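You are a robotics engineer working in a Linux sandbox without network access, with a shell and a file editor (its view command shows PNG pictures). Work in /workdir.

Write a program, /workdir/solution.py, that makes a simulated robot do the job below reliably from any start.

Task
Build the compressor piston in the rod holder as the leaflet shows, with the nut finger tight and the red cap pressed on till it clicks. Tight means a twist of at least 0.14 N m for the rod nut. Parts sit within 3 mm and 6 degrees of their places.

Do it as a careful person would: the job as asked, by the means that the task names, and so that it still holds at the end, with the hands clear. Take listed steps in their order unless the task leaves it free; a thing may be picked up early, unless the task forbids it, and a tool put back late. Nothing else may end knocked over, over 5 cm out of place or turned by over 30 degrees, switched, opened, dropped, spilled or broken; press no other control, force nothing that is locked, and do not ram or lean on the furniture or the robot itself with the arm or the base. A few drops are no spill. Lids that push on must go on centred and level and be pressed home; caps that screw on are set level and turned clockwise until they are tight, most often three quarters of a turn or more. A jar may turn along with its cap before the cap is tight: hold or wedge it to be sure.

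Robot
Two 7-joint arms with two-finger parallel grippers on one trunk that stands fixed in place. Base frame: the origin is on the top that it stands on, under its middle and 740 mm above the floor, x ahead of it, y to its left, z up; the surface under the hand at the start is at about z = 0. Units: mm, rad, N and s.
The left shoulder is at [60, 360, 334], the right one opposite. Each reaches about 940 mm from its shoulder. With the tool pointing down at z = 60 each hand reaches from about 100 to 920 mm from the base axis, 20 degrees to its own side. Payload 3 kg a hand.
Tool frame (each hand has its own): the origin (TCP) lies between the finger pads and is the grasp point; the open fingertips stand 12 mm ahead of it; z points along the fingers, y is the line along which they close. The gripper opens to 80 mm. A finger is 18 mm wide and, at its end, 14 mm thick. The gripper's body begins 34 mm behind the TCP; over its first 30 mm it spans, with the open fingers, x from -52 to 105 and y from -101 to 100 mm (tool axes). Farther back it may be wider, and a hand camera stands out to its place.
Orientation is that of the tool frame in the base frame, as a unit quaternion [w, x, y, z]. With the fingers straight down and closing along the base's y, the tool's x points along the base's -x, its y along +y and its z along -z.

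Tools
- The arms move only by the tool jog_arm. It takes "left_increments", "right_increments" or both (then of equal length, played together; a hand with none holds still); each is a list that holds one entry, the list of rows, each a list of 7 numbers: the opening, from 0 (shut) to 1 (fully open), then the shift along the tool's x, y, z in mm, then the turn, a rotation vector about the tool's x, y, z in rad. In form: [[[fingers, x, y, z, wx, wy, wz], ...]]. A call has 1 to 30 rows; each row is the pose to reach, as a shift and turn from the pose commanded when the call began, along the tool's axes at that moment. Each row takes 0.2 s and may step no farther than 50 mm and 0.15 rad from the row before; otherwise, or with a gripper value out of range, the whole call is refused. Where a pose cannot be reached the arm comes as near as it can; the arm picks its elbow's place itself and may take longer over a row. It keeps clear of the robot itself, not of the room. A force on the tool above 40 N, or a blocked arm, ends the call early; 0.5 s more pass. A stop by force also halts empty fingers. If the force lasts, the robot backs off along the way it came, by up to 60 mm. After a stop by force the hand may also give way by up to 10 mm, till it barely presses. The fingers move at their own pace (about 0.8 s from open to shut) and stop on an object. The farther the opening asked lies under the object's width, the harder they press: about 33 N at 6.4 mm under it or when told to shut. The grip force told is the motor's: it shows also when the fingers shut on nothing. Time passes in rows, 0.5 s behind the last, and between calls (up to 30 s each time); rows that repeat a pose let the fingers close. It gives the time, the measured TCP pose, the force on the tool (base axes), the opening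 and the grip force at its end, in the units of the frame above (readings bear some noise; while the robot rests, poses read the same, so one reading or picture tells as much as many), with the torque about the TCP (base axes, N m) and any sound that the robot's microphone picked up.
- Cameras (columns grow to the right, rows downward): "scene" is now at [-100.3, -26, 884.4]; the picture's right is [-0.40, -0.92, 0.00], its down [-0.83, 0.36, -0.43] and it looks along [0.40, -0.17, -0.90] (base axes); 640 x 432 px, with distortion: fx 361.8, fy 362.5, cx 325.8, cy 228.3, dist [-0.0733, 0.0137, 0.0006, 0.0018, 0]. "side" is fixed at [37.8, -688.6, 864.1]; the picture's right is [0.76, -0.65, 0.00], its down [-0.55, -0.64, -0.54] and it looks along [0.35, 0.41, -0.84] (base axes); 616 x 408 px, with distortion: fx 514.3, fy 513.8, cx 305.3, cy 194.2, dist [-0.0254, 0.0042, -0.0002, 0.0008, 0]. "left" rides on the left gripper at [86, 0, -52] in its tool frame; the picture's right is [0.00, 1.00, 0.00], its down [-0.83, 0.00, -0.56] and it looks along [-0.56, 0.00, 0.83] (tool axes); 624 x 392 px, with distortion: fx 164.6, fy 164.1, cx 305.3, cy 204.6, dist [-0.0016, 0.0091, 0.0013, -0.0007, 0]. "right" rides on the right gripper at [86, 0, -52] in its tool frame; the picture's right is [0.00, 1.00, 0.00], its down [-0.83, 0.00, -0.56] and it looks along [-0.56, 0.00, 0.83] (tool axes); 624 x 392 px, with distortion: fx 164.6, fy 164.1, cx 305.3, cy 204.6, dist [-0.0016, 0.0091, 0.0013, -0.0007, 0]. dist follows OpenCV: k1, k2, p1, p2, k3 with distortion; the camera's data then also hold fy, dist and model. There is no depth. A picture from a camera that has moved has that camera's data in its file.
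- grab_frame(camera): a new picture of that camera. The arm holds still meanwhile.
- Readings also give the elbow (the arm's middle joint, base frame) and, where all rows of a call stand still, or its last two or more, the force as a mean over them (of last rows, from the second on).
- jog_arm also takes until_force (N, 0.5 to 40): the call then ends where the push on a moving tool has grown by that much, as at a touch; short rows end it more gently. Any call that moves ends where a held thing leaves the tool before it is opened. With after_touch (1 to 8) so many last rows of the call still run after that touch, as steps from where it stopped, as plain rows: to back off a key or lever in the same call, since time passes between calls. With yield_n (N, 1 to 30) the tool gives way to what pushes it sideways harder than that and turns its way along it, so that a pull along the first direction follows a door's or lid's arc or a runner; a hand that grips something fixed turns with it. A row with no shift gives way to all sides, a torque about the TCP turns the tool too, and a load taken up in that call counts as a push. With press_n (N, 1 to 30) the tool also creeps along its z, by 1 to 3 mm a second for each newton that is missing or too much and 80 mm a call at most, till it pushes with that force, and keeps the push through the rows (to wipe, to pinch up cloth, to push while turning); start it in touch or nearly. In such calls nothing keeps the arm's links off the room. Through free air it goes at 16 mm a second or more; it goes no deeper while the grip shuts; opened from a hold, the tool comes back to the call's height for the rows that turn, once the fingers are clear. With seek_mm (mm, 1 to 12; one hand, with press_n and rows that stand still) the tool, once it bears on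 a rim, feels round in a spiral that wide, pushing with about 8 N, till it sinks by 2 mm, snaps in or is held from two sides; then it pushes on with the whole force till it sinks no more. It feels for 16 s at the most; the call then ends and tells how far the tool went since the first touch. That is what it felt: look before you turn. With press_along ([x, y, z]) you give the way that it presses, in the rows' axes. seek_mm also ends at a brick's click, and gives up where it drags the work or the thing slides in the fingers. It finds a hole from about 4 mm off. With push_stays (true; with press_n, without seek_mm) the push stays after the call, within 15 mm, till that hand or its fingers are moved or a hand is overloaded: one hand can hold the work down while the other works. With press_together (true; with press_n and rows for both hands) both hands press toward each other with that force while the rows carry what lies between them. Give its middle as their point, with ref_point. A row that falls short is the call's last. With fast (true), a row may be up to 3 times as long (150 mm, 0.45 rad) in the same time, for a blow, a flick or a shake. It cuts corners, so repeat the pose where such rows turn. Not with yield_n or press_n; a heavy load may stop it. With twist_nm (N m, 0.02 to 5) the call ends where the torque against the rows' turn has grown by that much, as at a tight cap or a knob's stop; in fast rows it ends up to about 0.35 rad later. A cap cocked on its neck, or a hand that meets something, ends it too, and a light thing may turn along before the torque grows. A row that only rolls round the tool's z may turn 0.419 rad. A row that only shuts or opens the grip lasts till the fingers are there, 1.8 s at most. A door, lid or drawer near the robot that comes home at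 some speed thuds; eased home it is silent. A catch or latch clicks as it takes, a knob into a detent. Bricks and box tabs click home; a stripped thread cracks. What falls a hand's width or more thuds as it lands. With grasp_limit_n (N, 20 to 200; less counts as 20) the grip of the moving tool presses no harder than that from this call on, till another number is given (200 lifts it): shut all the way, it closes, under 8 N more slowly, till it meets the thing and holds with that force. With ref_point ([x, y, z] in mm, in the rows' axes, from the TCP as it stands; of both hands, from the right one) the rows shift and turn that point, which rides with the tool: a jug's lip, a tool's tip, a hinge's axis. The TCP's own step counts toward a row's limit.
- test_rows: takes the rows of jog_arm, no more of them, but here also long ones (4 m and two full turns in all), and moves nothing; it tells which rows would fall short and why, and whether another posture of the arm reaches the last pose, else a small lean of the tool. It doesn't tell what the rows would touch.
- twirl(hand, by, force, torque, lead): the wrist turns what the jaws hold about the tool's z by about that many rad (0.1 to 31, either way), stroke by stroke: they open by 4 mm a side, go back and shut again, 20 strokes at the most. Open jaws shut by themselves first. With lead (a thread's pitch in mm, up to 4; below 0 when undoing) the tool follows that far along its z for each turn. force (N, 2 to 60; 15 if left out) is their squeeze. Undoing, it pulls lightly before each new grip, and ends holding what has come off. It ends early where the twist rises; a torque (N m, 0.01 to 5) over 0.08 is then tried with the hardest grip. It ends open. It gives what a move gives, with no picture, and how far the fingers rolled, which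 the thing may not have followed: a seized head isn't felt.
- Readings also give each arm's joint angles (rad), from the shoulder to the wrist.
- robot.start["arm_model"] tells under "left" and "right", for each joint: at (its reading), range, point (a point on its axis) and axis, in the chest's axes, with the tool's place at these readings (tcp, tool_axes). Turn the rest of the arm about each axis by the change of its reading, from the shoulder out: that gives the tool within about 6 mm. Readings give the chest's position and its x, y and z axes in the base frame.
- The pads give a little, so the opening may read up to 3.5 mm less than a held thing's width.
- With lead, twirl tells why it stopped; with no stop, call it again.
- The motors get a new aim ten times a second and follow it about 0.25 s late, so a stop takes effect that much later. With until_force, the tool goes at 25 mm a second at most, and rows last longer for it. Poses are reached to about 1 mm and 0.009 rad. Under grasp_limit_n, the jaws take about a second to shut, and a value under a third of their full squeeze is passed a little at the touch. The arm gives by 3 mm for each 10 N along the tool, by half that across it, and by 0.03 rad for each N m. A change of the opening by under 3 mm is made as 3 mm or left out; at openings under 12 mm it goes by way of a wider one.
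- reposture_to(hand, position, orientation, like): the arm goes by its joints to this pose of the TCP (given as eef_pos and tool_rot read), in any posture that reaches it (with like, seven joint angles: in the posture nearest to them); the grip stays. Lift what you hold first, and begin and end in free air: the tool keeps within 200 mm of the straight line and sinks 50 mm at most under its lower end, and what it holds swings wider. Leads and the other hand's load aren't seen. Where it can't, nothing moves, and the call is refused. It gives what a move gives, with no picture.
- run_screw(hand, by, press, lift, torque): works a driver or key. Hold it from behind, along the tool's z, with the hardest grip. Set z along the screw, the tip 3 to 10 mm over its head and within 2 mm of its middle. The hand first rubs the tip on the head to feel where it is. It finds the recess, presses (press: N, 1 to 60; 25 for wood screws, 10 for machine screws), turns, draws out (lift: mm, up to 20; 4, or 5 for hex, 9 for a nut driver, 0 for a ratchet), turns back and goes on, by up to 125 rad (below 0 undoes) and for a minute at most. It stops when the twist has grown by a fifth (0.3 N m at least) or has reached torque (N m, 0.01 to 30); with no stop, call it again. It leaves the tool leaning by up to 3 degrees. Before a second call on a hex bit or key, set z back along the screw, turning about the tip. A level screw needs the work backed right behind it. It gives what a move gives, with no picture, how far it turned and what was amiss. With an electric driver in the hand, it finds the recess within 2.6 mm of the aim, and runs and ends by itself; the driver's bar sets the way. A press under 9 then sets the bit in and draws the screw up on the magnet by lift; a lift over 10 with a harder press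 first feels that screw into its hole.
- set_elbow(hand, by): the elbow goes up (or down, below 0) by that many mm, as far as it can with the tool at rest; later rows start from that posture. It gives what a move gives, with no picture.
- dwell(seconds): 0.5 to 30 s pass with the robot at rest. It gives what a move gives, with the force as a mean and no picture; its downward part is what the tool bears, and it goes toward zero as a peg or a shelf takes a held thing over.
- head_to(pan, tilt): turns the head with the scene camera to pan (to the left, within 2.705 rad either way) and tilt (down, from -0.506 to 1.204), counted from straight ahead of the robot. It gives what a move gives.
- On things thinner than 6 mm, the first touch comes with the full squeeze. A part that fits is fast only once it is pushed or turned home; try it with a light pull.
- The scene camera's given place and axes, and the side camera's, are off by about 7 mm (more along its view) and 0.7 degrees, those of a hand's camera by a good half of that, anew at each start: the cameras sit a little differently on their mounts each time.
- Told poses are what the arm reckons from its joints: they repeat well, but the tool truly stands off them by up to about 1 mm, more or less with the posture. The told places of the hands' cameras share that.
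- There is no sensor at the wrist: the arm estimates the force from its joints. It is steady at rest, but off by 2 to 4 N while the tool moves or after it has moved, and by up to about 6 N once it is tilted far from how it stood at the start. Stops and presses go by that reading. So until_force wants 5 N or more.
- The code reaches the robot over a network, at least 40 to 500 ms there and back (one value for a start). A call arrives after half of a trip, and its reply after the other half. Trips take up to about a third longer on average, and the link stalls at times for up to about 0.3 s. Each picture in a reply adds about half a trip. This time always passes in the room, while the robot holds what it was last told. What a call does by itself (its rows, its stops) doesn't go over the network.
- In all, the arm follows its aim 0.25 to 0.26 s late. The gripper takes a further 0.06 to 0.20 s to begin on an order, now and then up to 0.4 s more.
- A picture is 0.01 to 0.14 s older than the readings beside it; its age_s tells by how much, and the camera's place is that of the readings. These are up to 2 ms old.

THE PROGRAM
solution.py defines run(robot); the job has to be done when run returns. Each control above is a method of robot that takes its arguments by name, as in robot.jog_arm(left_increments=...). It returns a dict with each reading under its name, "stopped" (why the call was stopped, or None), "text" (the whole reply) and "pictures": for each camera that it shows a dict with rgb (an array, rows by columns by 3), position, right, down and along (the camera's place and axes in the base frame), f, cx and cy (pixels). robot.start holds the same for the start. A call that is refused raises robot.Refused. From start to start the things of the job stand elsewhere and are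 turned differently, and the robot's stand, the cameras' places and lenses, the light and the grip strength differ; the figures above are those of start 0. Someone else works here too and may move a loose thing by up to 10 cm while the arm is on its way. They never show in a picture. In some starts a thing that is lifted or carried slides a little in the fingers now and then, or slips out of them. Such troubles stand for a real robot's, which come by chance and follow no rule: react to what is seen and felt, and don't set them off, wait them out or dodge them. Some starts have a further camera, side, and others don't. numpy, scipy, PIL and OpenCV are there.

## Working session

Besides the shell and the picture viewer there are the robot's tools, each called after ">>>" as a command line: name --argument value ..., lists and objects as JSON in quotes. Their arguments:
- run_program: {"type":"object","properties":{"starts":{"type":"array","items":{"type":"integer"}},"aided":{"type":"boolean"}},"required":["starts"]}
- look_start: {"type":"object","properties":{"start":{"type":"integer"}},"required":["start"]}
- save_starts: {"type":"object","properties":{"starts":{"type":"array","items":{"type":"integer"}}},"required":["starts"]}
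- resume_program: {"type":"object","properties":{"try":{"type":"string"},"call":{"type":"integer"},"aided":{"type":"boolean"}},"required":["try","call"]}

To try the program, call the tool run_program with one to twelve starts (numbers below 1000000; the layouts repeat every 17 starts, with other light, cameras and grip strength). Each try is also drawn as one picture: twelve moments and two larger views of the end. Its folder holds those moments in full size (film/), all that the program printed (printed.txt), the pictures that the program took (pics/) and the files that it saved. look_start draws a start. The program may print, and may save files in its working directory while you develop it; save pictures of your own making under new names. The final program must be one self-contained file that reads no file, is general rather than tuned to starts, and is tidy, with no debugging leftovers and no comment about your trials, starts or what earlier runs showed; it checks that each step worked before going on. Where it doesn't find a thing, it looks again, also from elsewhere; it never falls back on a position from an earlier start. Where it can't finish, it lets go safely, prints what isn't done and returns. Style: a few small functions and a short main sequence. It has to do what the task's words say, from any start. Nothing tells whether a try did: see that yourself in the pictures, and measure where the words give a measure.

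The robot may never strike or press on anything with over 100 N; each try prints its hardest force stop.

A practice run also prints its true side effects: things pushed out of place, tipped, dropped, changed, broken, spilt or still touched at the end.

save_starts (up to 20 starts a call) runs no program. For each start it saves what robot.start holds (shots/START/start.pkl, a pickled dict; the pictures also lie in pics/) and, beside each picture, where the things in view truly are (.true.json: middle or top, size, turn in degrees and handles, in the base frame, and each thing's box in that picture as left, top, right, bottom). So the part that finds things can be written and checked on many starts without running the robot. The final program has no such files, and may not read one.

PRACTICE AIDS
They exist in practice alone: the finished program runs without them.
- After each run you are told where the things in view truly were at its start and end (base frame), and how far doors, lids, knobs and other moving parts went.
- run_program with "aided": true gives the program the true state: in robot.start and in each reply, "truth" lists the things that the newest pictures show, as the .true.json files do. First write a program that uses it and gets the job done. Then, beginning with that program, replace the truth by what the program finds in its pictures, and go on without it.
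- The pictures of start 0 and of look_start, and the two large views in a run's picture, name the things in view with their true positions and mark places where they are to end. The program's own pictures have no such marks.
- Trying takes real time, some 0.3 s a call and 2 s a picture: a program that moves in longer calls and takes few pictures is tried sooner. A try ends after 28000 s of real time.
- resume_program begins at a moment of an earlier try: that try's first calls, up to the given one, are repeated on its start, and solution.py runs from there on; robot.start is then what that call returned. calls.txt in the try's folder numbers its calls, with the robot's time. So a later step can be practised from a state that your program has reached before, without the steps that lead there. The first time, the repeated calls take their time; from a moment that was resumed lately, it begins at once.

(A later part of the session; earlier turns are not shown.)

```bash
cd /workdir; sed -n 1,300p dev/s4_job.py
```

```text
# ---------------------------------------------------------------- the bench

# Parts in the leaflet's order: kind, and the foot's place along the holder and its height once it is seated.
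Member = namedtuple('Member', 'kind x z')
STEPS = [Member(*step) for step in (
    ('rod', 0, 10), ('bottom plate', 0, 80), ('rider band', 0, 88), ('ring carrier', 0, 100), ('scraper ring', 0, 105),
    ('ring carrier', 0, 113.5), ('sealing ring', 0, 118.5), ('ring carrier', 0, 127), ('sealing ring', 0, 132),
    ('band carrier', 0, 140), ('rider band', 0, 145), ('dowel pin', -17, 145), ('dowel pin', 17, 145),
    ('top plate', 0, 157), ('washer', 0, 167), ('nut', 0, 171), ('cap', 0, 186))]
IN_RACK = [Member('rod', 0, 10), Member('dowel pin', 50, 10), Member('dowel pin', 80, 10), Member('washer', 112, 18)]
ROUNDS = {'rider band': (23, 28), 'scraper ring': (22, 28), 'sealing ring': (22, 28), 'nut': (5, 10), 'cap': (0, 9)}
EYE = (86, 0, -52)  # the camera in the tool frame
YAWS = np.radians(np.arange(-180, 180, 15))
Part = namedtuple('Part', 'kind where slot', defaults=(None,))


def blocks_of(shape, where):
    return [Block(*placed(np.array([p.x, 0, p.top]), where), *(
        (0, where[3], p.length / 2, p.width / 2) if p.sides == 4 else (p.length / 2,))) for p in shape if p.solid]


def room_at(points, blocks):
    return np.min([distance_to(block, points) for block in blocks], 0)


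def lowest_of(part):
    return part.where[2] - resting(part.kind, part.where, *part.where[3:])[2]


def seat_of(member, where):
    """Where a member is, in an assembly that stands at `where`."""
    return np.r_[placed(np.array([member.x, 0, member.z]), where), where[3:]]


class Bench:
    """What is known of the table: the fixtures, the loose parts and the parts already built in."""

    def __init__(self, arms, middle):
        self.near, self.far = arms  # the arm on the holder's side, and the one that helps where that cannot reach
        self.arm, self.middle, self.surveys = self.far, middle, 0
        self.fixed = [WALL, Block(580, 0, 270, 0, 0, 140, 2000)]  # till the leaflet is found, all the room it may take
        self.loose, self.built, self.visited = [], [], []
        self.stack = self.rack = self.leaflet = self.first_plan = None

    def stack_blocks(self):
        return blocks_of(assembly(self.built[:11] + self.built[13:]), self.stack)

    def blocks(self, stack=True):
        loose = [block for part in self.loose for block in blocks_of(SHAPES[part.kind], part.where)]
        return self.fixed + loose + self.stack_blocks() * stack

    def work_with(self, arm):
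        if arm is not self.arm:
            self.arm.park(self.blocks())
            arm.read(self.arm.reply)
            self.arm = arm
            if arm.holder is not None:
                self.stack = np.r_[arm.holder[:3], self.stack[3:]]

    def view(self, place, offset, z, yaw, lean):
        """A picture from a height and an offset beside a place, with about this yaw."""
        poses = [[pose_at(place[:2] + turn(2, a)[:2, :2] @ offset, z, a, lean, EYE)] for a in YAWS]
        self.arm.approach(poses, self.blocks(), 2 * wrap(YAWS - yaw) ** 2)
        return self.arm.look()

    def overview(self):
        """Pictures of the whole table, from other places each time."""
        x, y = ((340, 0), (300, 70), (380, -70))[self.surveys % 3]
        self.surveys += 1
        self.work_with(self.near)
        self.arm.opening = 0
        return [self.view((x, self.middle + y + side * 210), (0, 0), 430, 0, 0.35) for side in (1, 0, -1)]

    def calibrate(self, holder, pictures):
        """Learn from the empty holder how the working arm's camera sits on its mount, and where the holder is."""
        views = ((-30, 0), 170, 0, 0.72), ((30, 60), 260, -1.5, 0.72), ((-30, -40), 170, 1.5, 0.72), ((-130, 0), 160, 0, 0)
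        pictures = pictures + [self.view(holder, *view) for view in views]
        found = fit(pictures, SHAPES['holder'], holder, [10, 10, 0, 0.05, 0], 14, np.repeat([4, 0.01], 3))
        note('holder', found.where, found.share); note('mount', self.arm.mount * [1, 1, 1, 1e3, 1e3, 1e3])
        self.stack = self.arm.holder = found.where

    def survey(self):
        """Find holder, leaflet, rack and parts, and calibrate both hands."""
        for _ in range(3):
            pictures = self.overview()
            plan = Plan(pictures, self.middle)
            scores, (holder, rack, leaflet) = zip(
                plan.oblong('holder', 110, 60, np.arange(-np.pi, 0, 0.08)),
                plan.oblong('cream', 164, 63, np.arange(-np.pi, 0, 0.08)),
                plan.oblong('cream', 420, 30, np.arange(-2.1, -1, 0.03), open_behind=True))
            note('fixtures', np.array(scores, float), holder, rack, leaflet)
            if min(scores) > 0.4:
                break
        else:
            raise Trouble('holder, rack and leaflet were not all found')
        self.leaflet = placed(np.array([(x, y, z) for x in (-228, 228) for y, z in ((-12, 0), (85, 280), (205, 0))]), leaflet)
        self.fixed = [WALL] + blocks_of(SHAPES['holder'], holder) + [
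            Block(*placed(np.array([0, y + 85, (y + 25) * 1.8]), leaflet), 0, leaflet[3], 215, 105) for y in range(0, 150, 25)]
        ends = [np.r_[rack[:2] - 52 * heading(yaw), 0, yaw, 0] for yaw in (rack[3], rack[3] + np.pi)]
        self.loose = [Part('rod', seat_of(IN_RACK[0], end)) for end in ends]
        self.calibrate(holder, pictures)
        fits = [fit(pictures, SHAPES['rack'] + assembly(IN_RACK), end, [10, 10, 0, 0.05, 0], 5) for end in ends]
        note('rack', *[x for f in fits for x in f])
        self.rack = max(fits, key=lambda f: f.score).where
        self.fixed += blocks_of(SHAPES['rack'], self.rack)
        self.loose = [Part(slot.kind, seat_of(slot, self.rack), slot) for slot in IN_RACK]
        self.first_plan = self.list_parts(pictures)
        self.work_with(self.far)
        self.calibrate(self.stack, [self.view(self.stack, (0, side * 150), 430, 0, 0.35) for side in (-1, 1)])

    def list_parts(self, pictures):
        """List anew the parts that lie flat on the table, and give the plan that shows them."""
        plan = Plan(pictures, self.middle, [self.leaflet, *map(corners_of, self.stack_blocks())])
        wanted = [step.kind for step in STEPS[len(self.built):]]
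        self.loose = [part for part in self.loose if part.slot]
        self.loose += [Part(kind, np.r_[place, 0, 0, 0]) for kind, size in ROUNDS.items() for place in plan.rounds(kind, *size)]
        faces = sorted((plate_face(pictures, place) for place in plan.rounds('grey', 9, 25)), key=lambda f: f[1])
        plain, holed = [w for holes, _, w in faces if not holes], [w for holes, _, w in faces[::-1] if holes]
        for places, first, rest in ((plain, 'bottom plate', 'ring carrier'), (holed, 'band carrier', 'top plate')):
            self.loose += [Part(first if first in wanted and not k else rest, where) for k, where in enumerate(places)]
        for p in self.loose: note('  loose', *p[:2])
        return plan

    def free_places(self):
        """Some places with room round them, clear of the holder and the near arm's base, and handy for the working arm."""
        places = np.array([(x, self.middle + y, 0) for x in range(220, 421, 20) for y in range(-320, 321, 20)])
        blocks = self.blocks() + [Block(*self.stack[:2], 1, 80), Block(*SHOULDERS[self.near.side][:2], 1, 220)]
        handy = np.abs(places - SHOULDERS[self.arm.side])[:, 1] / 20 - np.minimum(room_at(places, blocks), 60)
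        return places[np.argsort(handy)[:4]]

    def drag_out(self, part):
        """Put one fingertip on a part that cannot be gripped where it lies, and draw it out into the open."""
        middle, blocks = placed(np.array([0, 0, height_of(part.kind) / 2]), part.where), self.blocks()
        top, rim = 2 * middle[2] - lowest_of(part), 22 * (SHAPES[part.kind][0].length > 50)
        ways = np.c_[heading(YAWS).T, 0 * YAWS]
        room = sum(np.sqrt(room_at(middle + far * ways, blocks)) for far in (10, 20, 40, 60, 90))
        routes = [[pose_at(middle + (rim + far) * way, top + up, yaw, lean, (-9 * np.sign(lean), finger, 12))
                   for far, up in ((0, 40), (0, 4), (55, 4))]
                  for way in ways[np.argsort(-room)[:2]] for yaw in YAWS for lean in (0, -0.4, 0.5, 0.8) for finger in (-47, 47)]
        for arm in (self.near, self.far):
            self.work_with(arm)
            arm.opening = 80
            with suppress(NoWay):
                _, touch, end = arm.approach(routes, blocks)
                high = arm.touch_down(touch, 2, min(top, 16))
                note('  drag', arm.side, touch, end, high)
                arm.go(at_height(end, arm.pose[2] - 1.5), step=8)
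                return

    def reluctance(self, part):
        """Parts near the holder are taken first; those by the arm's base come last."""
        return gap(part.where, self.stack) + 1000 * (gap(part.where, SHOULDERS[self.near.side]) < 200)

    def inspect(self, kind, place):
        """Look at a place from three sides; gives the part of this kind that is there, if any."""
        height, away = 130 + size_of(kind), np.angle((place - self.stack[:2]) @ [1, 1j])
        for arm in (self.near, self.far):
            self.work_with(arm)
            pictures = []
            for angle in away + np.array([1.1, -1.1, 0, 2.1, -2.1, np.pi]):
                if len(pictures) < 3:
                    with suppress(NoWay):
                        pictures.append(self.view(place + 0.45 * height * heading(angle), (0, 0), height, arm.pose[3], 0.35))
            if len(pictures) > 1:
                found = locate_stray(pictures, kind, place)
                note('  inspect', kind, place, *found)
                return Part(kind, found.where) if found.share > 0.38 else None
        return None

    def search(self, kind):
        """Look for a part where the table has changed, where such parts lie and in the rack; at fresh places first."""
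        plan = self.list_parts(self.overview())
        changes = [Part(kind, place) for place in plan.changes(self.first_plan, kind) if place[0] > 100]
        slots = [Part(slot.kind, seat_of(slot, self.rack), slot) for slot in IN_RACK]
        guesses = [part for part in changes[:4] + self.loose + slots if part.kind == kind]
        note('  search', kind, np.array([g.where[:2] for g in guesses]), len(changes))
        unlikely = self.visited + 3 * [part.where for part in self.loose if part.kind != kind]
        for guess in sorted(guesses, key=lambda part: sum(gap(part.where, place) < 10 for place in unlikely)):
            self.visited += [guess.where] * (3 if guess.slot else 1)
            part = guess if guess.slot else self.inspect(kind, guess.where[:2])
            if part:
                return part
        raise Trouble('it is nowhere to be seen')

    def claim(self, kind, afresh):
        """Strike a part of this kind off the list; it is searched for if the list has none or is in doubt."""
        listed = [part for part in self.loose if part.kind == kind and not afresh]
        part = min(listed, key=self.reluctance) if listed else self.search(kind)
        self.loose = [other for other in self.loose if gap(other.where, part.where) > 15]
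        return part


# ---------------------------------------------------------------- the job

# How a part is taken: the tool's leans, the point of the tool that comes onto the part's axis, that point's height
# over the part's foot, the fingers' opening before and their opening with the part between them.
Hold = namedtuple('Hold', 'leans point height opening width')
STEEP, GENTLE, CORNER = (0.72, 0.82, 0.9), (0.45, 0.65, 0.85), (-8, 0, 11)
MAKESHIFT = (0, 0.25, 0.5, -0.25, -0.45)  # leans for a part that is only to be moved or set upright
HOLDS = {
    'rod': Hold((0,), (0, 0, 0), 156, 44, 11.5),
    'bottom plate': Hold(STEEP[:1], CORNER, 13, 66, 45.1),
    'ring carrier': Hold(STEEP, CORNER, 8, 66, 40.8),
    'band carrier': Hold(STEEP, CORNER, 10, 66, 45.1),
    'top plate': Hold(STEEP[:2], CORNER, 3.5, 70, 53),
    'rider band': Hold(STEEP[:2], CORNER, 4, 72, 55),
    'scraper ring': Hold(STEEP[:2], CORNER, 3, 72, 55),
    'sealing ring': Hold(STEEP[:2], CORNER, 3, 72, 55),
    'dowel pin': Hold((0, -0.25), (-3.5, 0, 9), 16.5, 20, 4.9),
    'washer': Hold(GENTLE, (-7, 0, 11), 2.6, 40, 22.5),
    'nut': Hold(GENTLE, (-6, 0, 11), 4.5, 36, 19.7),
    'cap': Hold(GENTLE, (-6, 0, 11), 5, 36, 18.1),
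}
LYING = {'rod': Hold((1.6, 1.4, 1.25), (0, 0, 4), 100, 44, 11.5), 'dowel pin': Hold((1.57,), (-12, 0, 9.5), 10.6, 20, 4.9)}
KEYED = ('rod', 'band carrier', 'top plate')  # these go in two ways round only
SOLID = ('rod', 'dowel pin', 'cap')  # all others have the rod through them
ROD_TOP = 195
RIMS = {'rod': 44, 'dowel pin': 157}  # heights of the holes that these go into
SAFE_UNDER = {'rod': 25, 'dowel pin': 5.5}  # height over its seat under which a part may be let go
THREAD_START = 182  # height of the nut's foot before it is turned
ABOVE = 225  # height of the tool from which the empty fingers clear the rod
SHIFTS = [(*(r * heading(k * 2 * np.pi / n)), 0) for r, n in ((0, 1), (1.8, 6), (3.4, 12)) for k in range(n)]
TWISTS = [(0, 0, sign * angle) for angle in np.arange(1, 9) * 0.05 for sign in (1, -1)]
# A part in the hand: its foot in the tool frame, its yaw less the tool's, and the lean at which it is level.
Held = namedtuple('Held', 'foot yaw lean')


def slant_of(part, yaw, lean):
    """The lean at which a part would be level, once it is taken with this yaw and lean."""
    pitch = np.arctan2(np.sin(part.where[4]) * np.cos(part.where[3] - yaw), np.cos(part.where[4]))
    return wrap(lean - pitch - 0.8, 2 * np.pi if part.kind in ONE_WAY_UP else np.pi) + 0.8


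def makeshift(part):
    """A hold for a part that cannot be taken in a way that suits its seat."""
    if not part.where[4]:
        return HOLDS[part.kind]._replace(leans=MAKESHIFT)
    base = SHAPES[part.kind][0]
    depth, height = min(base.length / 2, 7), LYING[part.kind].height if part.kind in LYING else base.top / 2
    return Hold(MAKESHIFT, (depth - 9, 0, 12 - depth), height, base.length + 20, None)


def over_table(pose):
    """The same pose, raised if need be so that the fingertips clear the table."""
    return at_height(pose, max(pose[2], 0.5 + 12 * np.cos(pose[4]) + 9 * abs(np.sin(pose[4]))))


class Errand:
    """One part's way from the table to its seat."""

    def __init__(self, bench, step):
        self.bench, self.step, self.kind, self.hold = bench, step, step.kind, HOLDS[step.kind]
        self.held = None  # how the part sits in the fingers
        self.high = None  # how far over its seat it rests, if it is on the stack
        self.claimed = self.offered = self.tight = False  # struck off the list, brought over its seat, screwed home

    @property
    def arm(self):
        return self.bench.arm

    @property
    def found_lying(self):
        return self.hold is LYING.get(self.kind)

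    def seat(self):
        """Only a pin's seat is taken from where the stack was last seen; all other parts are centred on the holder."""
        return seat_of(self.step, self.bench.stack if self.step.x else self.arm.holder)

    def yaws_at_stack(self, sideways=False):
        """Only a pin is so near the rod that the hand has to come from one side."""
        if self.kind != 'dowel pin':
            return YAWS
        inward = self.bench.stack[3] + np.pi * (self.step.x > 0)
        return inward + (np.pi + np.linspace(-0.8, 0.8, 7) if sideways else np.array([0, -0.25, 0.25]))

    def spot(self, part, span, tolerance):
        """Measure a level part, or the rack that it stands in, from where the camera is."""
        bench = self.bench
        if part.where[4]:
            return part
        if part.slot:
            found = fit([self.arm.look()], SHAPES['rack'] + assembly([part.slot]), bench.rack, [3, 3, 0, 0.03, 0], 4)
            bench.rack = found.where
            found = found._replace(where=seat_of(part.slot, bench.rack))
        else:
            found = locate([self.arm.look()], self.kind, part.where, span)
        note('  spot', self.kind, found.where, found.share, gap(found.where, part.where))
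        if found.share < 0.25 or gap(found.where, part.where) > tolerance:
            raise Trouble('it is not where it was')
        return part._replace(where=found.where)

    def way_down(self, part, yaw, lean):
        hold = self.hold
        middle = placed(np.array([0, 0, hold.height]), part.where)
        point = np.multiply(hold.point, [min(lean / 0.45, 1) if hold.leans is MAKESHIFT else 1, 1, 1])
        grasp = over_table(pose_at(middle, middle[2], yaw, lean, point))
        return [at_height(grasp, grasp[2] + 42 if self.high is None else ABOVE), grasp]

    def options(self, part, yaws):
        """The ways to take a part, best first: an arm, a hold, and rows of yaw, lean and drawback."""
```

```bash
cd /workdir; sed -n 300,600p dev/s4_job.py; cat dev/shim.py dev/inject.py dev/res.py
```

```text
        """The ways to take a part, best first: an arm, a hold, and rows of yaw, lean and drawback."""
        near, far = self.bench.near, self.bench.far
        hold = LYING.get(self.kind) if part.where[4] else HOLDS[self.kind]
        if hold:
            low_on_rod = 10 < self.step.z < 100  # there the camera would meet the rod at steeper slants
            slants = hold.leans[:1] if low_on_rod else hold.leans
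            yaws = part.where[3] + np.array([0, np.pi]) if part.where[4] else yaws
            off_flats = np.abs(wrap(yaws - part.where[3] - np.pi / 2, np.pi / 3)) * (self.kind == 'nut')
            ways = [(yaw, slant - slant_of(part, yaw, 0), k / 2 + 5 * off) for yaw, off in zip(yaws, off_flats)
                    for k, slant in enumerate(slants)]
            ways = [way for way in ways if -0.47 < way[1] < 0.92]
            yield from ((arm, hold, ways) for arm in (near, far) if ways and (arm is near or self.kind != 'rod'))
        if not part.slot and self.high is None:
            skews = np.abs(np.sin(YAWS) * np.sin(part.where[4]))
            ways = [(yaw, lean, abs(lean) + 3 * skew + 4 * max(abs(slant_of(part, yaw, lean) - 0.2), 0.65))
                    for yaw, skew in zip(part.where[3] + YAWS, skews) for lean in MAKESHIFT if skew < 0.55]
            yield from ((arm, makeshift(part), ways) for arm in (far, near))

    def reach_for(self, part, yaws):
        """Bring a hand over the part in the best way that is open, and give its yaw and lean."""
        for arm, self.hold, ways in self.options(part, yaws):
            self.bench.work_with(arm)
            arm.opening, drawbacks = self.hold.opening, np.array(ways)[:, 2]
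            with suppress(NoWay):
                routes = [self.way_down(part, yaw, lean) for yaw, lean, _ in ways]
                return arm.approach(routes, self.bench.blocks(stack=self.high is None), drawbacks - drawbacks.min())[0, 3:]
        if not part.slot and self.high is None:
            self.bench.drag_out(part)
        raise Trouble('neither hand could take it where it lay')

    def pick(self):
        """Take the part up; if it is level, look at it again on the way down."""
        if self.high is None:
            afresh, self.claimed = self.claimed, True
            part, yaws = self.bench.claim(self.kind, afresh), YAWS
        else:
            part, yaws = Part(self.kind, self.seat() + [0, 0, self.high, 0, 0]), self.yaws_at_stack()
        yaw, lean = self.reach_for(part, yaws)
        part = self.spot(part, 10, 14)
        if self.kind == 'nut' and abs(wrap(yaw - part.where[3] - np.pi / 2, np.pi / 3)) > 0.15:
            yaw, lean = self.reach_for(part, yaws)
        arm, (over, grasp) = self.arm, self.way_down(part, yaw, lean)
        note('  grasp', arm.side, self.hold, np.array([yaw, lean, slant_of(part, yaw, lean)]))
        arm.go(over)
        if arm.touch_down(grasp, 3, 0.5, 10) > 3:
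            arm.bumps.append(arm.pose)
            raise Trouble('the hand met something on its way down')
        part = self.spot(part, 3, 5)
        over, grasp = self.way_down(part, yaw, lean)
        arm.go(at_height(grasp, max(grasp[2], arm.pose[2])))
        arm.grip(0)
        note('  width', arm.width)
        self.check_grip()
        slant, middle = slant_of(part, yaw, lean), placed(np.array([0, 0, self.hold.height]), part.where)
        foot = (middle - grasp[:3]) @ attitude(yaw, lean) + attitude(0, slant).T @ [0, 0, -self.hold.height]
        self.held, self.high = Held(foot * [1, 0, 1], part.where[3] - yaw, slant), None
        if self.kind in LYING and self.hold.width is None:
            self.held = Held(np.zeros(3), 0, lean)
        arm.go(over, step=10)

    def has_grip(self):
        return abs(self.arm.width - self.hold.width) < 2 if self.hold.width else 3 < self.arm.width < self.hold.opening - 12

    def check_grip(self):
        if not self.has_grip():
            raise Trouble('it is not between the fingers')

    def move_aside(self):
        """Put the part on a free place, as nearly upright as the hand can turn it; to flip a plate, the hand lies level."""
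        arm, bench, held = self.arm, self.bench, self.held
        flip = held.lean > 2.4 and self.kind != 'cap'
        lean = 1.5 if flip else np.clip(held.lean, -0.45, 0.85)
        poses = [over_table(pose_at(place, 56 * flip, yaw, lean, held.foot)) for place in bench.free_places() for yaw in YAWS]
        _, down = arm.approach([[pose + [0, 0, 45, 0, 0], pose] for pose in poses], bench.blocks())
        arm.touch_down(down, 12, 2)
        if self.hold.width:
            self.leave_as(Part(self.kind, np.r_[(down[:3] + attitude(*down[3:]) @ held.foot)[:2], 0, down[3] + held.yaw, 0]))
        self.let_go()

    def leave_as(self, part):
        self.bench.loose.append(part)
        self.claimed = False

    def stow(self):
        """Stand the rod back in the rack, where it can be taken by its top."""
        seat, held = seat_of(IN_RACK[0], self.bench.rack), self.held
        routes = [[pose_at(seat, z, yaw, held.lean, held.foot) for z in (70, 47, 18)] for yaw in YAWS]
        _, over, inside = self.arm.approach(routes, self.bench.blocks())
        self.arm.go(over, step=15)
        shifts = [(along, across) for across in (0, 2.5, -2.5) for along in (0, 3, -3, 6, -6, 9, -9)]
        if self.feel_in([inside + np.r_[turn(2, inside[3])[:2, :2] @ shift, 0, 0, 0] for shift in shifts]) > 5.5:
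            raise Trouble('it does not go back into the rack')
        self.leave_as(Part('rod', seat, IN_RACK[0]))
        self.let_go()

    def gauge(self):
        """Feel on the holder's top how far the rod hangs out of the fingers."""
        arm = self.arm
        slide = arm.touch_down(at_height(arm.pose, RIMS['rod'] + self.held.foot[2]), 7, 7)
        note('  gauge', slide)
        self.held = self.held._replace(foot=self.held.foot + [0, 0, max(slide, -1)])
        arm.rise(arm.pose[2] + 20)

    def aim(self):
        """See how the part now sits in the fingers or, for a pin, where its hole is."""
        arm, bench, picture, lean = self.arm, self.bench, self.arm.look(), self.arm.pose[4]
        self.check_grip()
        if self.kind == 'dowel pin':
            hole = [disc(RIMS[self.kind], RIMS[self.kind], 6.8, self.step.x)]
            found = fit([picture], hole, np.r_[arm.holder[:3], bench.stack[3:]], [1, 1, 0, 0.3, 0], 10)
            note('  goal', found.where - arm.holder, found.share)
            bench.stack = found.where
            return
        guess = np.r_[attitude(0, lean) @ self.held.foot, self.held.yaw, 0]
        spread = [2, 0.5, 3, 0.1 * (self.kind in SYMMETRY), 0]
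        found = fit([picture.seen_from(np.r_[arm.position, arm.pose[3:]])], SHAPES[self.kind], guess, spread, 4)
        note('  held', found.where - guess, found.share)
        if found.share > 0.25:
            foot = np.r_[found.where[:2], min(guess[2], found.where[2] + 2)]
            self.held = Held(attitude(0, lean).T @ foot, found.where[3], self.held.lean)

    def way_to_seat(self, yaw):
        """The poses well over the rim that the part has to pass, just over that rim, and on the seat."""
        goal, rim = self.seat(), RIMS.get(self.kind, ROD_TOP)
        heights = 85 if self.kind == 'rod' else ROD_TOP + 20, rim + 7, THREAD_START if self.kind == 'nut' else goal[2]
        return [pose_at(goal, z, yaw, self.held.lean, self.held.foot) for z in heights]

    def feel_in(self, poses):
        """Lower the part onto each of these poses in turn, till it goes down into one; tell how high it stayed."""
        arm = self.arm
        arm.read(arm.reply)
        for pose in poses:
            high = arm.touch_down(pose, arm.pose[2] - pose[2], 6)
            note('  lower', pose - poses[0], arm.position - pose[:3], arm.reply['stopped'])
            self.check_grip()
            if high < 5.5:
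                break
            arm.rise(arm.pose[2] + 3)
        return high

    def spin_in(self, yaw):
        """Turn the rod under a light push till its flats find the pocket; tell how high it stayed."""
        arm = self.arm
        roomy = np.sign(2 * arm.joints[6] - LOWEST[6] - HIGHEST[6]) * SIGNS[arm.side][6]
        for twist in roomy * np.arange(-0.15, np.pi, 0.15):
            seat = self.way_to_seat(yaw + twist)[-1]
            arm.move(*np.linspace(arm.pose, at_height(seat, arm.pose[2]), 6)[1:], press_n=6)
            arm.read(arm.reply)
            note('  spin', twist, arm.position - seat[:3])
            if arm.position[2] < seat[2] + 28:
                break
        return self.feel_in([seat])

    def lower(self, yaw):
        """Lower the part till it bears; where it catches, lift it a little and try close by."""
        self.offered = True
        self.arm.go(*self.way_to_seat(yaw)[:2], step=15)
        tries = SHIFTS[:7] + TWISTS * (self.kind == 'top plate') + SHIFTS[7:] * (self.kind != 'rod')
        high = self.feel_in([self.way_to_seat(yaw + twist)[-1] + [x, y, 0, 0, 0] for x, y, twist in tries])
        if self.kind == 'rod' and high > SAFE_UNDER['rod']:
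            high = self.spin_in(yaw)
        if high > SAFE_UNDER.get(self.kind, max(178 - self.step.z, 5.5)):
            raise Trouble('it does not go down onto its seat')

    def place(self):
        """Bring the part over its seat, put it down and let go."""
        arm, bench, keyed = self.arm, self.bench, self.kind in KEYED
        yaws = bench.stack[3] - self.held.yaw + np.array([0, np.pi]) if keyed else self.yaws_at_stack(self.found_lying)
        aside = 70 if self.found_lying else {'rod': 19, 'dowel pin': 35}.get(self.kind, 70)
        routes = [[back_off(way[self.found_lying], aside), *way] for way in map(self.way_to_seat, yaws)]
        yaw = arm.approach(routes, bench.blocks(stack=False))[0, 3]
        if self.kind == 'rod':
            self.gauge()
        self.aim()
        if keyed:
            yaw += wrap(bench.stack[3] - self.held.yaw - yaw, np.pi)
        self.lower(yaw)
        if self.kind == 'cap':
            arm.move(arm.pose - [0, 0, 10, 0, 0], step=2, until_force=18)
        if self.kind == 'top plate':
            error = wrap(arm.holder[3] - self.held.yaw - arm.pose[3], np.pi)
            note('  align', error)
            arm.go(at_height(self.way_to_seat(arm.pose[3] + error)[-1], arm.pose[2]))
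            bench.stack = arm.holder
        self.let_go()

    def let_go(self):
        self.held = None
        self.arm.grip(self.hold.opening)
        self.arm.leave()

    def tighten(self):
        """Take the nut from above and turn it down its thread till the twist rises."""
        arm, z = self.arm, THREAD_START if self.high is None else self.step.z + self.high
        arm.opening = self.hold.opening
        routes = [[pose_at(self.seat(), height, yaw) for height in (ABOVE, z + 15)] for yaw in YAWS]
        arm.go(arm.approach(routes, self.bench.blocks(stack=False))[-1], step=6, until_force=10)
        for _ in range(3):
            angle = np.clip((arm.position[2] - self.step.z - 12.5) * 2 * np.pi / 1.75, 3, 20)
            arm.read(arm.robot.twirl(hand=arm.side, by=float(angle), lead=1.75, torque=0.25))
            note('  twirl', arm.position, arm.reply['stopped'])
            if arm.reply['stopped']:
                break
        self.tight = 'twist' in (arm.reply['stopped'] or '')
        self.let_go()

    def deliver(self):
        """Bring the part onto its seat or, if it lies awkwardly, to where it can be taken properly."""
        if self.kind != 'nut' or self.high is None:
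            if not self.held:
                self.pick()
            if self.hold.leans is MAKESHIFT:
                return self.move_aside()
            if self.kind == 'rod' and self.found_lying:
                return self.stow()
            self.place()
        if self.kind == 'nut':
            self.tighten()

    def recover(self, trouble):
        """After a mishap, keep hold of the part only if it is still between the fingers and can be brought on."""
        if self.held:
            self.arm.grip(0)
        if not self.held or not self.has_grip():
            self.let_go()
        elif isinstance(trouble, NoWay):
            self.move_aside()

    def is_seated(self):
        """Press on the part's top with the fingertips, and feel whether it is there and all the way down."""
        arm, hold, slanted = self.arm, HOLDS[self.kind], self.kind not in LYING
        if self.held or not self.offered:
            return False
        top, tip = self.step.z + height_of(self.kind), (-9 if slanted else hold.point[0], 0, 12)
        touches = [pose_at(self.seat(), top, yaw, 0.72 * slanted, tip) for yaw in self.yaws_at_stack()]
        arm.opening = 0 if self.kind in SOLID else max(hold.width - 6, 15)
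        touch = arm.approach([[at_height(t, CARRY), t] for t in touches], self.bench.blocks(stack=False))[-1]
        high = arm.touch_down(touch, 6, 9, 25 if self.kind == 'cap' else 8)
        note('  pat', high, arm.reply['stopped'], arm.sounds)
        arm.leave()
        self.offered = high > -2.5
        self.high = high if self.offered else None
        return self.offered and high < 1.8 and (self.tight or self.kind != 'nut')


def build_in(bench, step):
    """Get one part onto its seat, going on from wherever a mishap leaves it."""
    errand = Errand(bench, step)
    note('STEP', *step)
    for _ in range(10):
        try:
            if errand.is_seated():
                return bench.built.append(step)
            errand.deliver()
        except Trouble as trouble:
            print(f'{step.kind}: {trouble}')
            note('TROUBLE', trouble)
            with suppress(Trouble):
                errand.recover(trouble)
    if errand.held:
        errand.move_aside()
    raise Trouble(f'the {step.kind} could not be seated')


def find_holder(robot, arms):
    """The holder's rough place from the head's camera; if it does not show, with the arms aside and the head turned."""
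    picture = robot.start['pictures']['scene']
    for pan in (0.4, -0.4, 0.0, None):
        score, where = Plan([Picture(picture, np.zeros(6))], 0).oblong('holder', 110, 60, np.radians([-120, -90, -60, 0]))
        if score > 0.4:
            return where
        if pan is None:
            raise Trouble('the rod holder is nowhere to be seen')
        for arm in arms:
            arm.park([WALL])
        robot.head_to(pan=pan, tilt=1.12)
        picture = robot.grab_frame(camera='scene')['pictures']['scene']


def run(robot):
    steps, arms = list(STEPS), [Arm(robot, 'right'), Arm(robot, 'left')]
    try:
        middle = find_holder(robot, arms)[1]
        bench = Bench(arms if middle < 0 else arms[::-1], middle)
        bench.survey()
        while steps:
            build_in(bench, steps[0])
            steps.pop(0)
        bench.arm.rise(330)
        print('The piston is built' + ('.' if 'snap' in bench.arm.sounds else ', but the cap was not heard to click.'))
    except Trouble as trouble:
        print(f'Stopped: {trouble}. Not built in: {", ".join(step.kind for step in steps) or "nothing"}.')


# ---- development only: logs every call and keeps every picture
import pickle as _pickle, traceback as _tb, time as _time
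class _Log:
    def __init__(s, robot):
        s.robot = robot; s.start = robot.start; s.Refused = robot.Refused; s.n = 0; s.f = open('log.txt', 'w'); s.last = robot.start
        _pickle.dump({k: v for k, v in robot.start.items()}, open('start.pkl', 'wb'))
    def __getattr__(s, name):
        def call(**kw):
            s.n += 1
            side = kw.get('hand') or (kw.get('camera') if kw.get('camera') in ('left', 'right') else 'left' if 'left_increments' in kw else 'right')
            extra = {k: (np.round(v, 2).tolist() if isinstance(v, (list, float)) else v) for k, v in kw.items() if 'incr' not in k and k not in ('position', 'orientation', 'hand')}
            who = '/'.join(f.name for f in _tb.extract_stack()[:-1] if 'solution' in f.filename and f.name not in ('run', 'move', '<listcomp>', '<lambda>', '_run'))
            try: r = getattr(s.robot, name)(**kw)
            except s.Refused as e:
                s.n -= 1
                print('REFUSED', name, side, extra, e, file=s.f, flush=True); raise
            if name == 'grab_frame':
                l = s.last
                _pickle.dump(dict(pic=r['pictures'][kw['camera']], p=np.array(l[side + '_eef_pos']), R=Rotation.from_quat(np.roll(l[side + '_tool_rot'], -1)).as_matrix(), w=l[side + '_gripper_width'], truth=r.get('truth'), who=who), open('p%03d.pkl' % s.n, 'wb'))
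                print(s.n, 'PIC', who, file=s.f, flush=True)
            elif 'time' in r and side + '_eef_pos' in r:
                s.last = r
                known = ('time', 'left_', 'right_', 'chest', 'head', 'left joints', 'right joints', 'stops so', 'stopped in')
                rest = [l for l in r['text'].split('\n') if not l.startswith(known)]
                print(s.n, name, side[0], who, 't', r['time'], 'p', r[side + '_eef_pos'], 'w', r[side + '_gripper_width'], 'F', r[side + '_ft_force'],
                      'q', np.round(r[side + '_joint angles'], 2).tolist(), extra or '', ' | '.join(rest), '' if not r.get('stopped') or 'as much as was asked' in r['stopped'] else 'STOP ' + r['stopped'][:110], file=s.f, flush=True)
            elif 'every row is in reach' not in r['text']: print(s.n, name, extra, r['text'][:300], file=s.f, flush=True)
            return r
        return call
_run = run
def note(*a):
    print(*[np.round(x, 2).tolist() if isinstance(x, (np.ndarray, float, np.floating)) else x for x in a], file=_LOG.f, flush=True)
def run(robot):
    global _LOG
    _LOG = _Log(robot); t = _time.process_time()
    _run(_LOG)
    print('robot time', _LOG.last['time'], 'calls', _LOG.n, 'cpu', round(_time.process_time() - t))

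# ---- development only: opens the fingers on purpose, to practise finding dropped parts
import random
_LAST = 17
_CHANCE = {'rod': 0.1, 'dowel pin': 0.6, 'washer': 0.6, 'nut': 0.6, 'cap': 0.6, None: 0.2}
_pick = Errand.pick
def _dropping_pick(self):
    first = not hasattr(self, '_seen'); self._seen = True
    _pick(self)
    if not hasattr(random, '_seeded'): random.seed(int(abs(self.bench.stack[0] * 1e4))); random._seeded = True
    if first and random.random() < _CHANCE.get(self.kind, _CHANCE[None]):
        arm = self.arm; up = at_height(arm.pose, CARRY)
        out = self.bench.stack[:2] + 75 * (arm.pose[:2] - self.bench.stack[:2]) / gap(arm.pose, self.bench.stack)
        if random.random() < 0.4: corners = [up]
        else: arm.leave(); corners = [np.r_[out, CARRY, arm.pose[3:]]]
        poses = arm.path([arm.pose, *corners], 40, 0.125); poses = np.r_[poses, poses[-1:], poses[-1:]][:28]
        k = random.randrange(max(1, len(poses) - 2))
        rows = arm.rows(poses[:k + 3])
        for r in rows[arm.side + '_increments'][0][k:]: r[0] = min(1, (arm.width + 12) / 80)
        arm.read(arm.robot.jog_arm(**rows)); arm.robot.dwell(seconds=1)
        raise Trouble('TEST DROP at %s' % arm.position.round())
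Errand.pick = _dropping_pick
_build_in = build_in
def build_in(bench, step):
    if len(bench.built) >= _LAST: raise Trouble('TEST END')
    _build_in(bench, step)

# ---- development only: goes on from a moment of a logged run, with a search for the part in hand
import re as _re, glob as _glob
def _run(robot):
    d = _glob.glob('/workdir/runs/%s*' % _RUN)[0]; L = open(d + '/log.txt').read()
    L = L[:_re.search(r'^%d ' % (_CALL + 1), L, _re.M).start()] if _re.search(r'^%d ' % (_CALL + 1), L, _re.M) else L
    L = L[:max(m.end() for m in _re.finditer(r'^(\d+) .*$', L, _re.M) if int(m.group(1)) <= _CALL)]
    mounts = [np.array(eval(x)) / [1, 1, 1, 1e3, 1e3, 1e3] for x in _re.findall(r'^mount (\[.*\])', L, _re.M)]
    holders = [np.array(eval(x)) for x in _re.findall(r'^holder (\[.*\])', L, _re.M)]
    arms = [Arm(robot, 'right'), Arm(robot, 'left')]; arms = arms if holders[0][1] < 0 else arms[::-1]
    bench = Bench(arms, round(holders[0][1] / 2) * 2)
    for a, m, h in zip(arms, mounts, holders): a.mount, a.holder = m, np.r_[h[:3], round(h[3] / (np.pi / 2)) * np.pi / 2 if abs(h[3] + 1.57) < 0.011 else h[3], 0]
    ns = [int(n) for n in _re.findall(r'^(\d+) PIC survey/overview', L, _re.M)][-3:]
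    def pic(n):
        class R:
            def grab_frame(s, camera): return {'pictures': {camera: _pickle.load(open(d + '/p%03d.pkl' % n, 'rb'))['pic']}}
        a = copy(arms[0]); a.robot = R(); return a.look()
    b = copy(bench); b.overview = lambda: [pic(n) for n in ns]; b.work_with = b.view = lambda *a: None
    b.calibrate = lambda *a: setattr(b, 'stack', arms[0].holder); b.survey()
    for k in ('fixed', 'leaflet', 'rack', 'first_plan', 'stack', 'loose'): setattr(bench, k, getattr(b, k))
    done = len(_re.findall(r'^STEP', L, _re.M)) - 1; bench.built = STEPS[:done]
    taken = [s.kind for s in STEPS[:done + 1]]
    bench.loose = [p for p in bench.loose if p.slot and p.kind not in taken]
    if taken.count('dowel pin') == 1: bench.loose.append(Part('dowel pin', seat_of(IN_RACK[_PIN], bench.rack), IN_RACK[_PIN]))
    last = _re.findall(r'^\d+ jog_arm (.) ', L, _re.M)[-1]; bench.arm = next(a for a in arms if a.side[0] == last); bench.surveys = 3
    _init = Errand.__init__
    def init(s, bench, step): _init(s, bench, step); s.claimed = len(bench.built) == done
    Errand.__init__ = init
    try:
        for step in STEPS[done:done + _MORE]: build_in(bench, step)
        print('done')
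    except Trouble as t: print('Stopped', t)
```

```bash
cd /workdir; dev/mkres 037_start111 805; tail -1 solution.py; sed -n 800,808p runs/037_start111/calls.txt; grep -n "^80[3-7] " runs/037_start111/log.txt | cut -c1-200
```

```text
1321 solution.py
_RUN, _CALL, _MORE, _PIN = '037_start111', 805, 1, 1
800 1442.9 s jog_arm
801 1443.8 s jog_arm
802 1445.6 s jog_arm
803 1447.6 s jog_arm
804 1448.8 s jog_arm
805 1450.4 s dwell
806 1451.4 s jog_arm
807 1452.4 s jog_arm
808 1452.5 s test_rows
889:803 jog_arm r build_in/build_in/deliver/_dropping_pick/leave/go t 1447.6 p [407.4, 131.5, 255.2] w 18.4 F [-1.3, 0.5, 0.8] q [0.57, 0.26, 0.41, 1.96, -0.12, 0.95, 1.47]   
890:804 jog_arm r build_in/build_in/deliver/_dropping_pick t 1448.8 p [395.6, 153.4, 254.9] w 30.6 F [-0.8, -0.7, 0.1] q [0.6, 0.3, 0.42, 1.91, -0.14, 0.96, 1.52]  heard: thud 
891:805 dwell r build_in/build_in/deliver/_dropping_pick t 1450.4 p [395.7, 153.3, 254.9] w 30.6 F [-0.8, -0.6, 0.1] q [0.6, 0.3, 0.42, 1.91, -0.14, 0.96, 1.52] {'seconds': 1}  
893:806 jog_arm r build_in/build_in/recover/grip t 1451.4 p [395.6, 153.2, 254.8] w 0.0 F [0.1, 0.0, -1.2] q [0.61, 0.29, 0.42, 1.92, -0.15, 0.96, 1.53]   
894:807 jog_arm r build_in/build_in/recover/let_go/grip t 1452.4 p [396.6, 153.4, 254.6] w 35.9 F [-1.8, -0.3, -0.5] q [0.61, 0.3, 0.42, 1.92, -0.15, 0.96, 1.53]   
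```

>>> resume_program --try "037_start111" --call 805 --aided true

```text
start 111: the program ran to its end; ended at 2782 s after 653 calls; force stops 1, the hardest at 40 N; side effects: none; picture: runs/038_start111/film.png
truly, at the start (base frame, mm): piston rod middle [520.0, 476.0, 103.0], turned -105.0 degrees; bottom plate middle [278.0, 261.0, 10.0], turned -96.0 degrees; rider band middle [257.0, -71.0, 6.0], turned -63.0 degrees; ring carrier middle [177.0, 213.0, 7.0], turned -91.0 degrees; scraper ring middle [361.0, 0.0, 4.0], turned -109.0 degrees; ring carrier middle [210.0, 396.0, 7.0], turned -83.0 degrees; sealing ring middle [206.0, 131.0, 4.0], turned -70.0 degrees; ring carrier middle [150.0, 504.0, 7.0], turned -64.0 degrees; sealing ring middle [210.0, 39.0, 4.0], turned -117.0 degrees; band carrier middle [362.0, 334.0, 9.0], turned -64.0 degrees; rider band middle [404.0, -102.0, 6.0], turned -100.0 degrees; dowel pin middle [507.0, 428.0, 21.0], turned -105.0 degrees; dowel pin middle [499.0, 399.0, 21.0], turned -105.0 degrees; top plate middle [331.0, 431.0, 5.0], turned -73.0 degrees; rod washer middle [491.0, 368.0, 20.0], turned -105.0 degrees; rod nut middle [407.0, 132.0, 6.0], turned -66.0 degrees
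truly, at the end (base frame, mm): piston rod middle [360.0, 220.0, 103.0], turned -90.0 degrees; bottom plate middle [360.0, 220.0, 90.0], turned -71.0 degrees; rider band middle [360.0, 220.0, 94.0], turned -49.0 degrees; ring carrier middle [360.0, 220.0, 107.0], turned -106.0 degrees; scraper ring middle [361.0, 220.0, 109.0], turned -4.0 degrees; ring carrier middle [360.0, 220.0, 120.0], turned -128.0 degrees; sealing ring middle [360.0, 220.0, 123.0], turned -70.0 degrees; ring carrier middle [360.0, 220.0, 134.0], turned -139.0 degrees; sealing ring middle [361.0, 220.0, 136.0], turned -117.0 degrees; band carrier middle [360.0, 220.0, 149.0], turned -91.0 degrees; rider band middle [360.0, 219.0, 151.0], turned 5.0 degrees; top plate middle [360.0, 220.0, 162.0], turned -90.0 degrees; rod washer middle [360.0, 220.0, 169.0], turned -150.0 degrees; rod nut middle [445.0, 161.0, 10.0], turned 71.0 degrees; thread cap middle [284.0, 207.0, 7.0], turned -89.0 degrees; leaflet middle [563.0, -53.0, 133.0], turned -86.0 degrees
nut: neither hand could take it where it lay
nut: neither hand could take it where it lay
nut: neither hand could take it where it lay
nut: neither hand could take it where it lay
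nut: neither hand could take it where it lay
nut: neither hand could take it where it lay
nut: neither hand could take it where it lay
nut: neither hand could take it where it lay
nut: neither hand could take it where it lay
nut: neither hand could take it where it lay
Stopped the nut could not be seated
robot time 2781.5 calls 653 cpu 293
```

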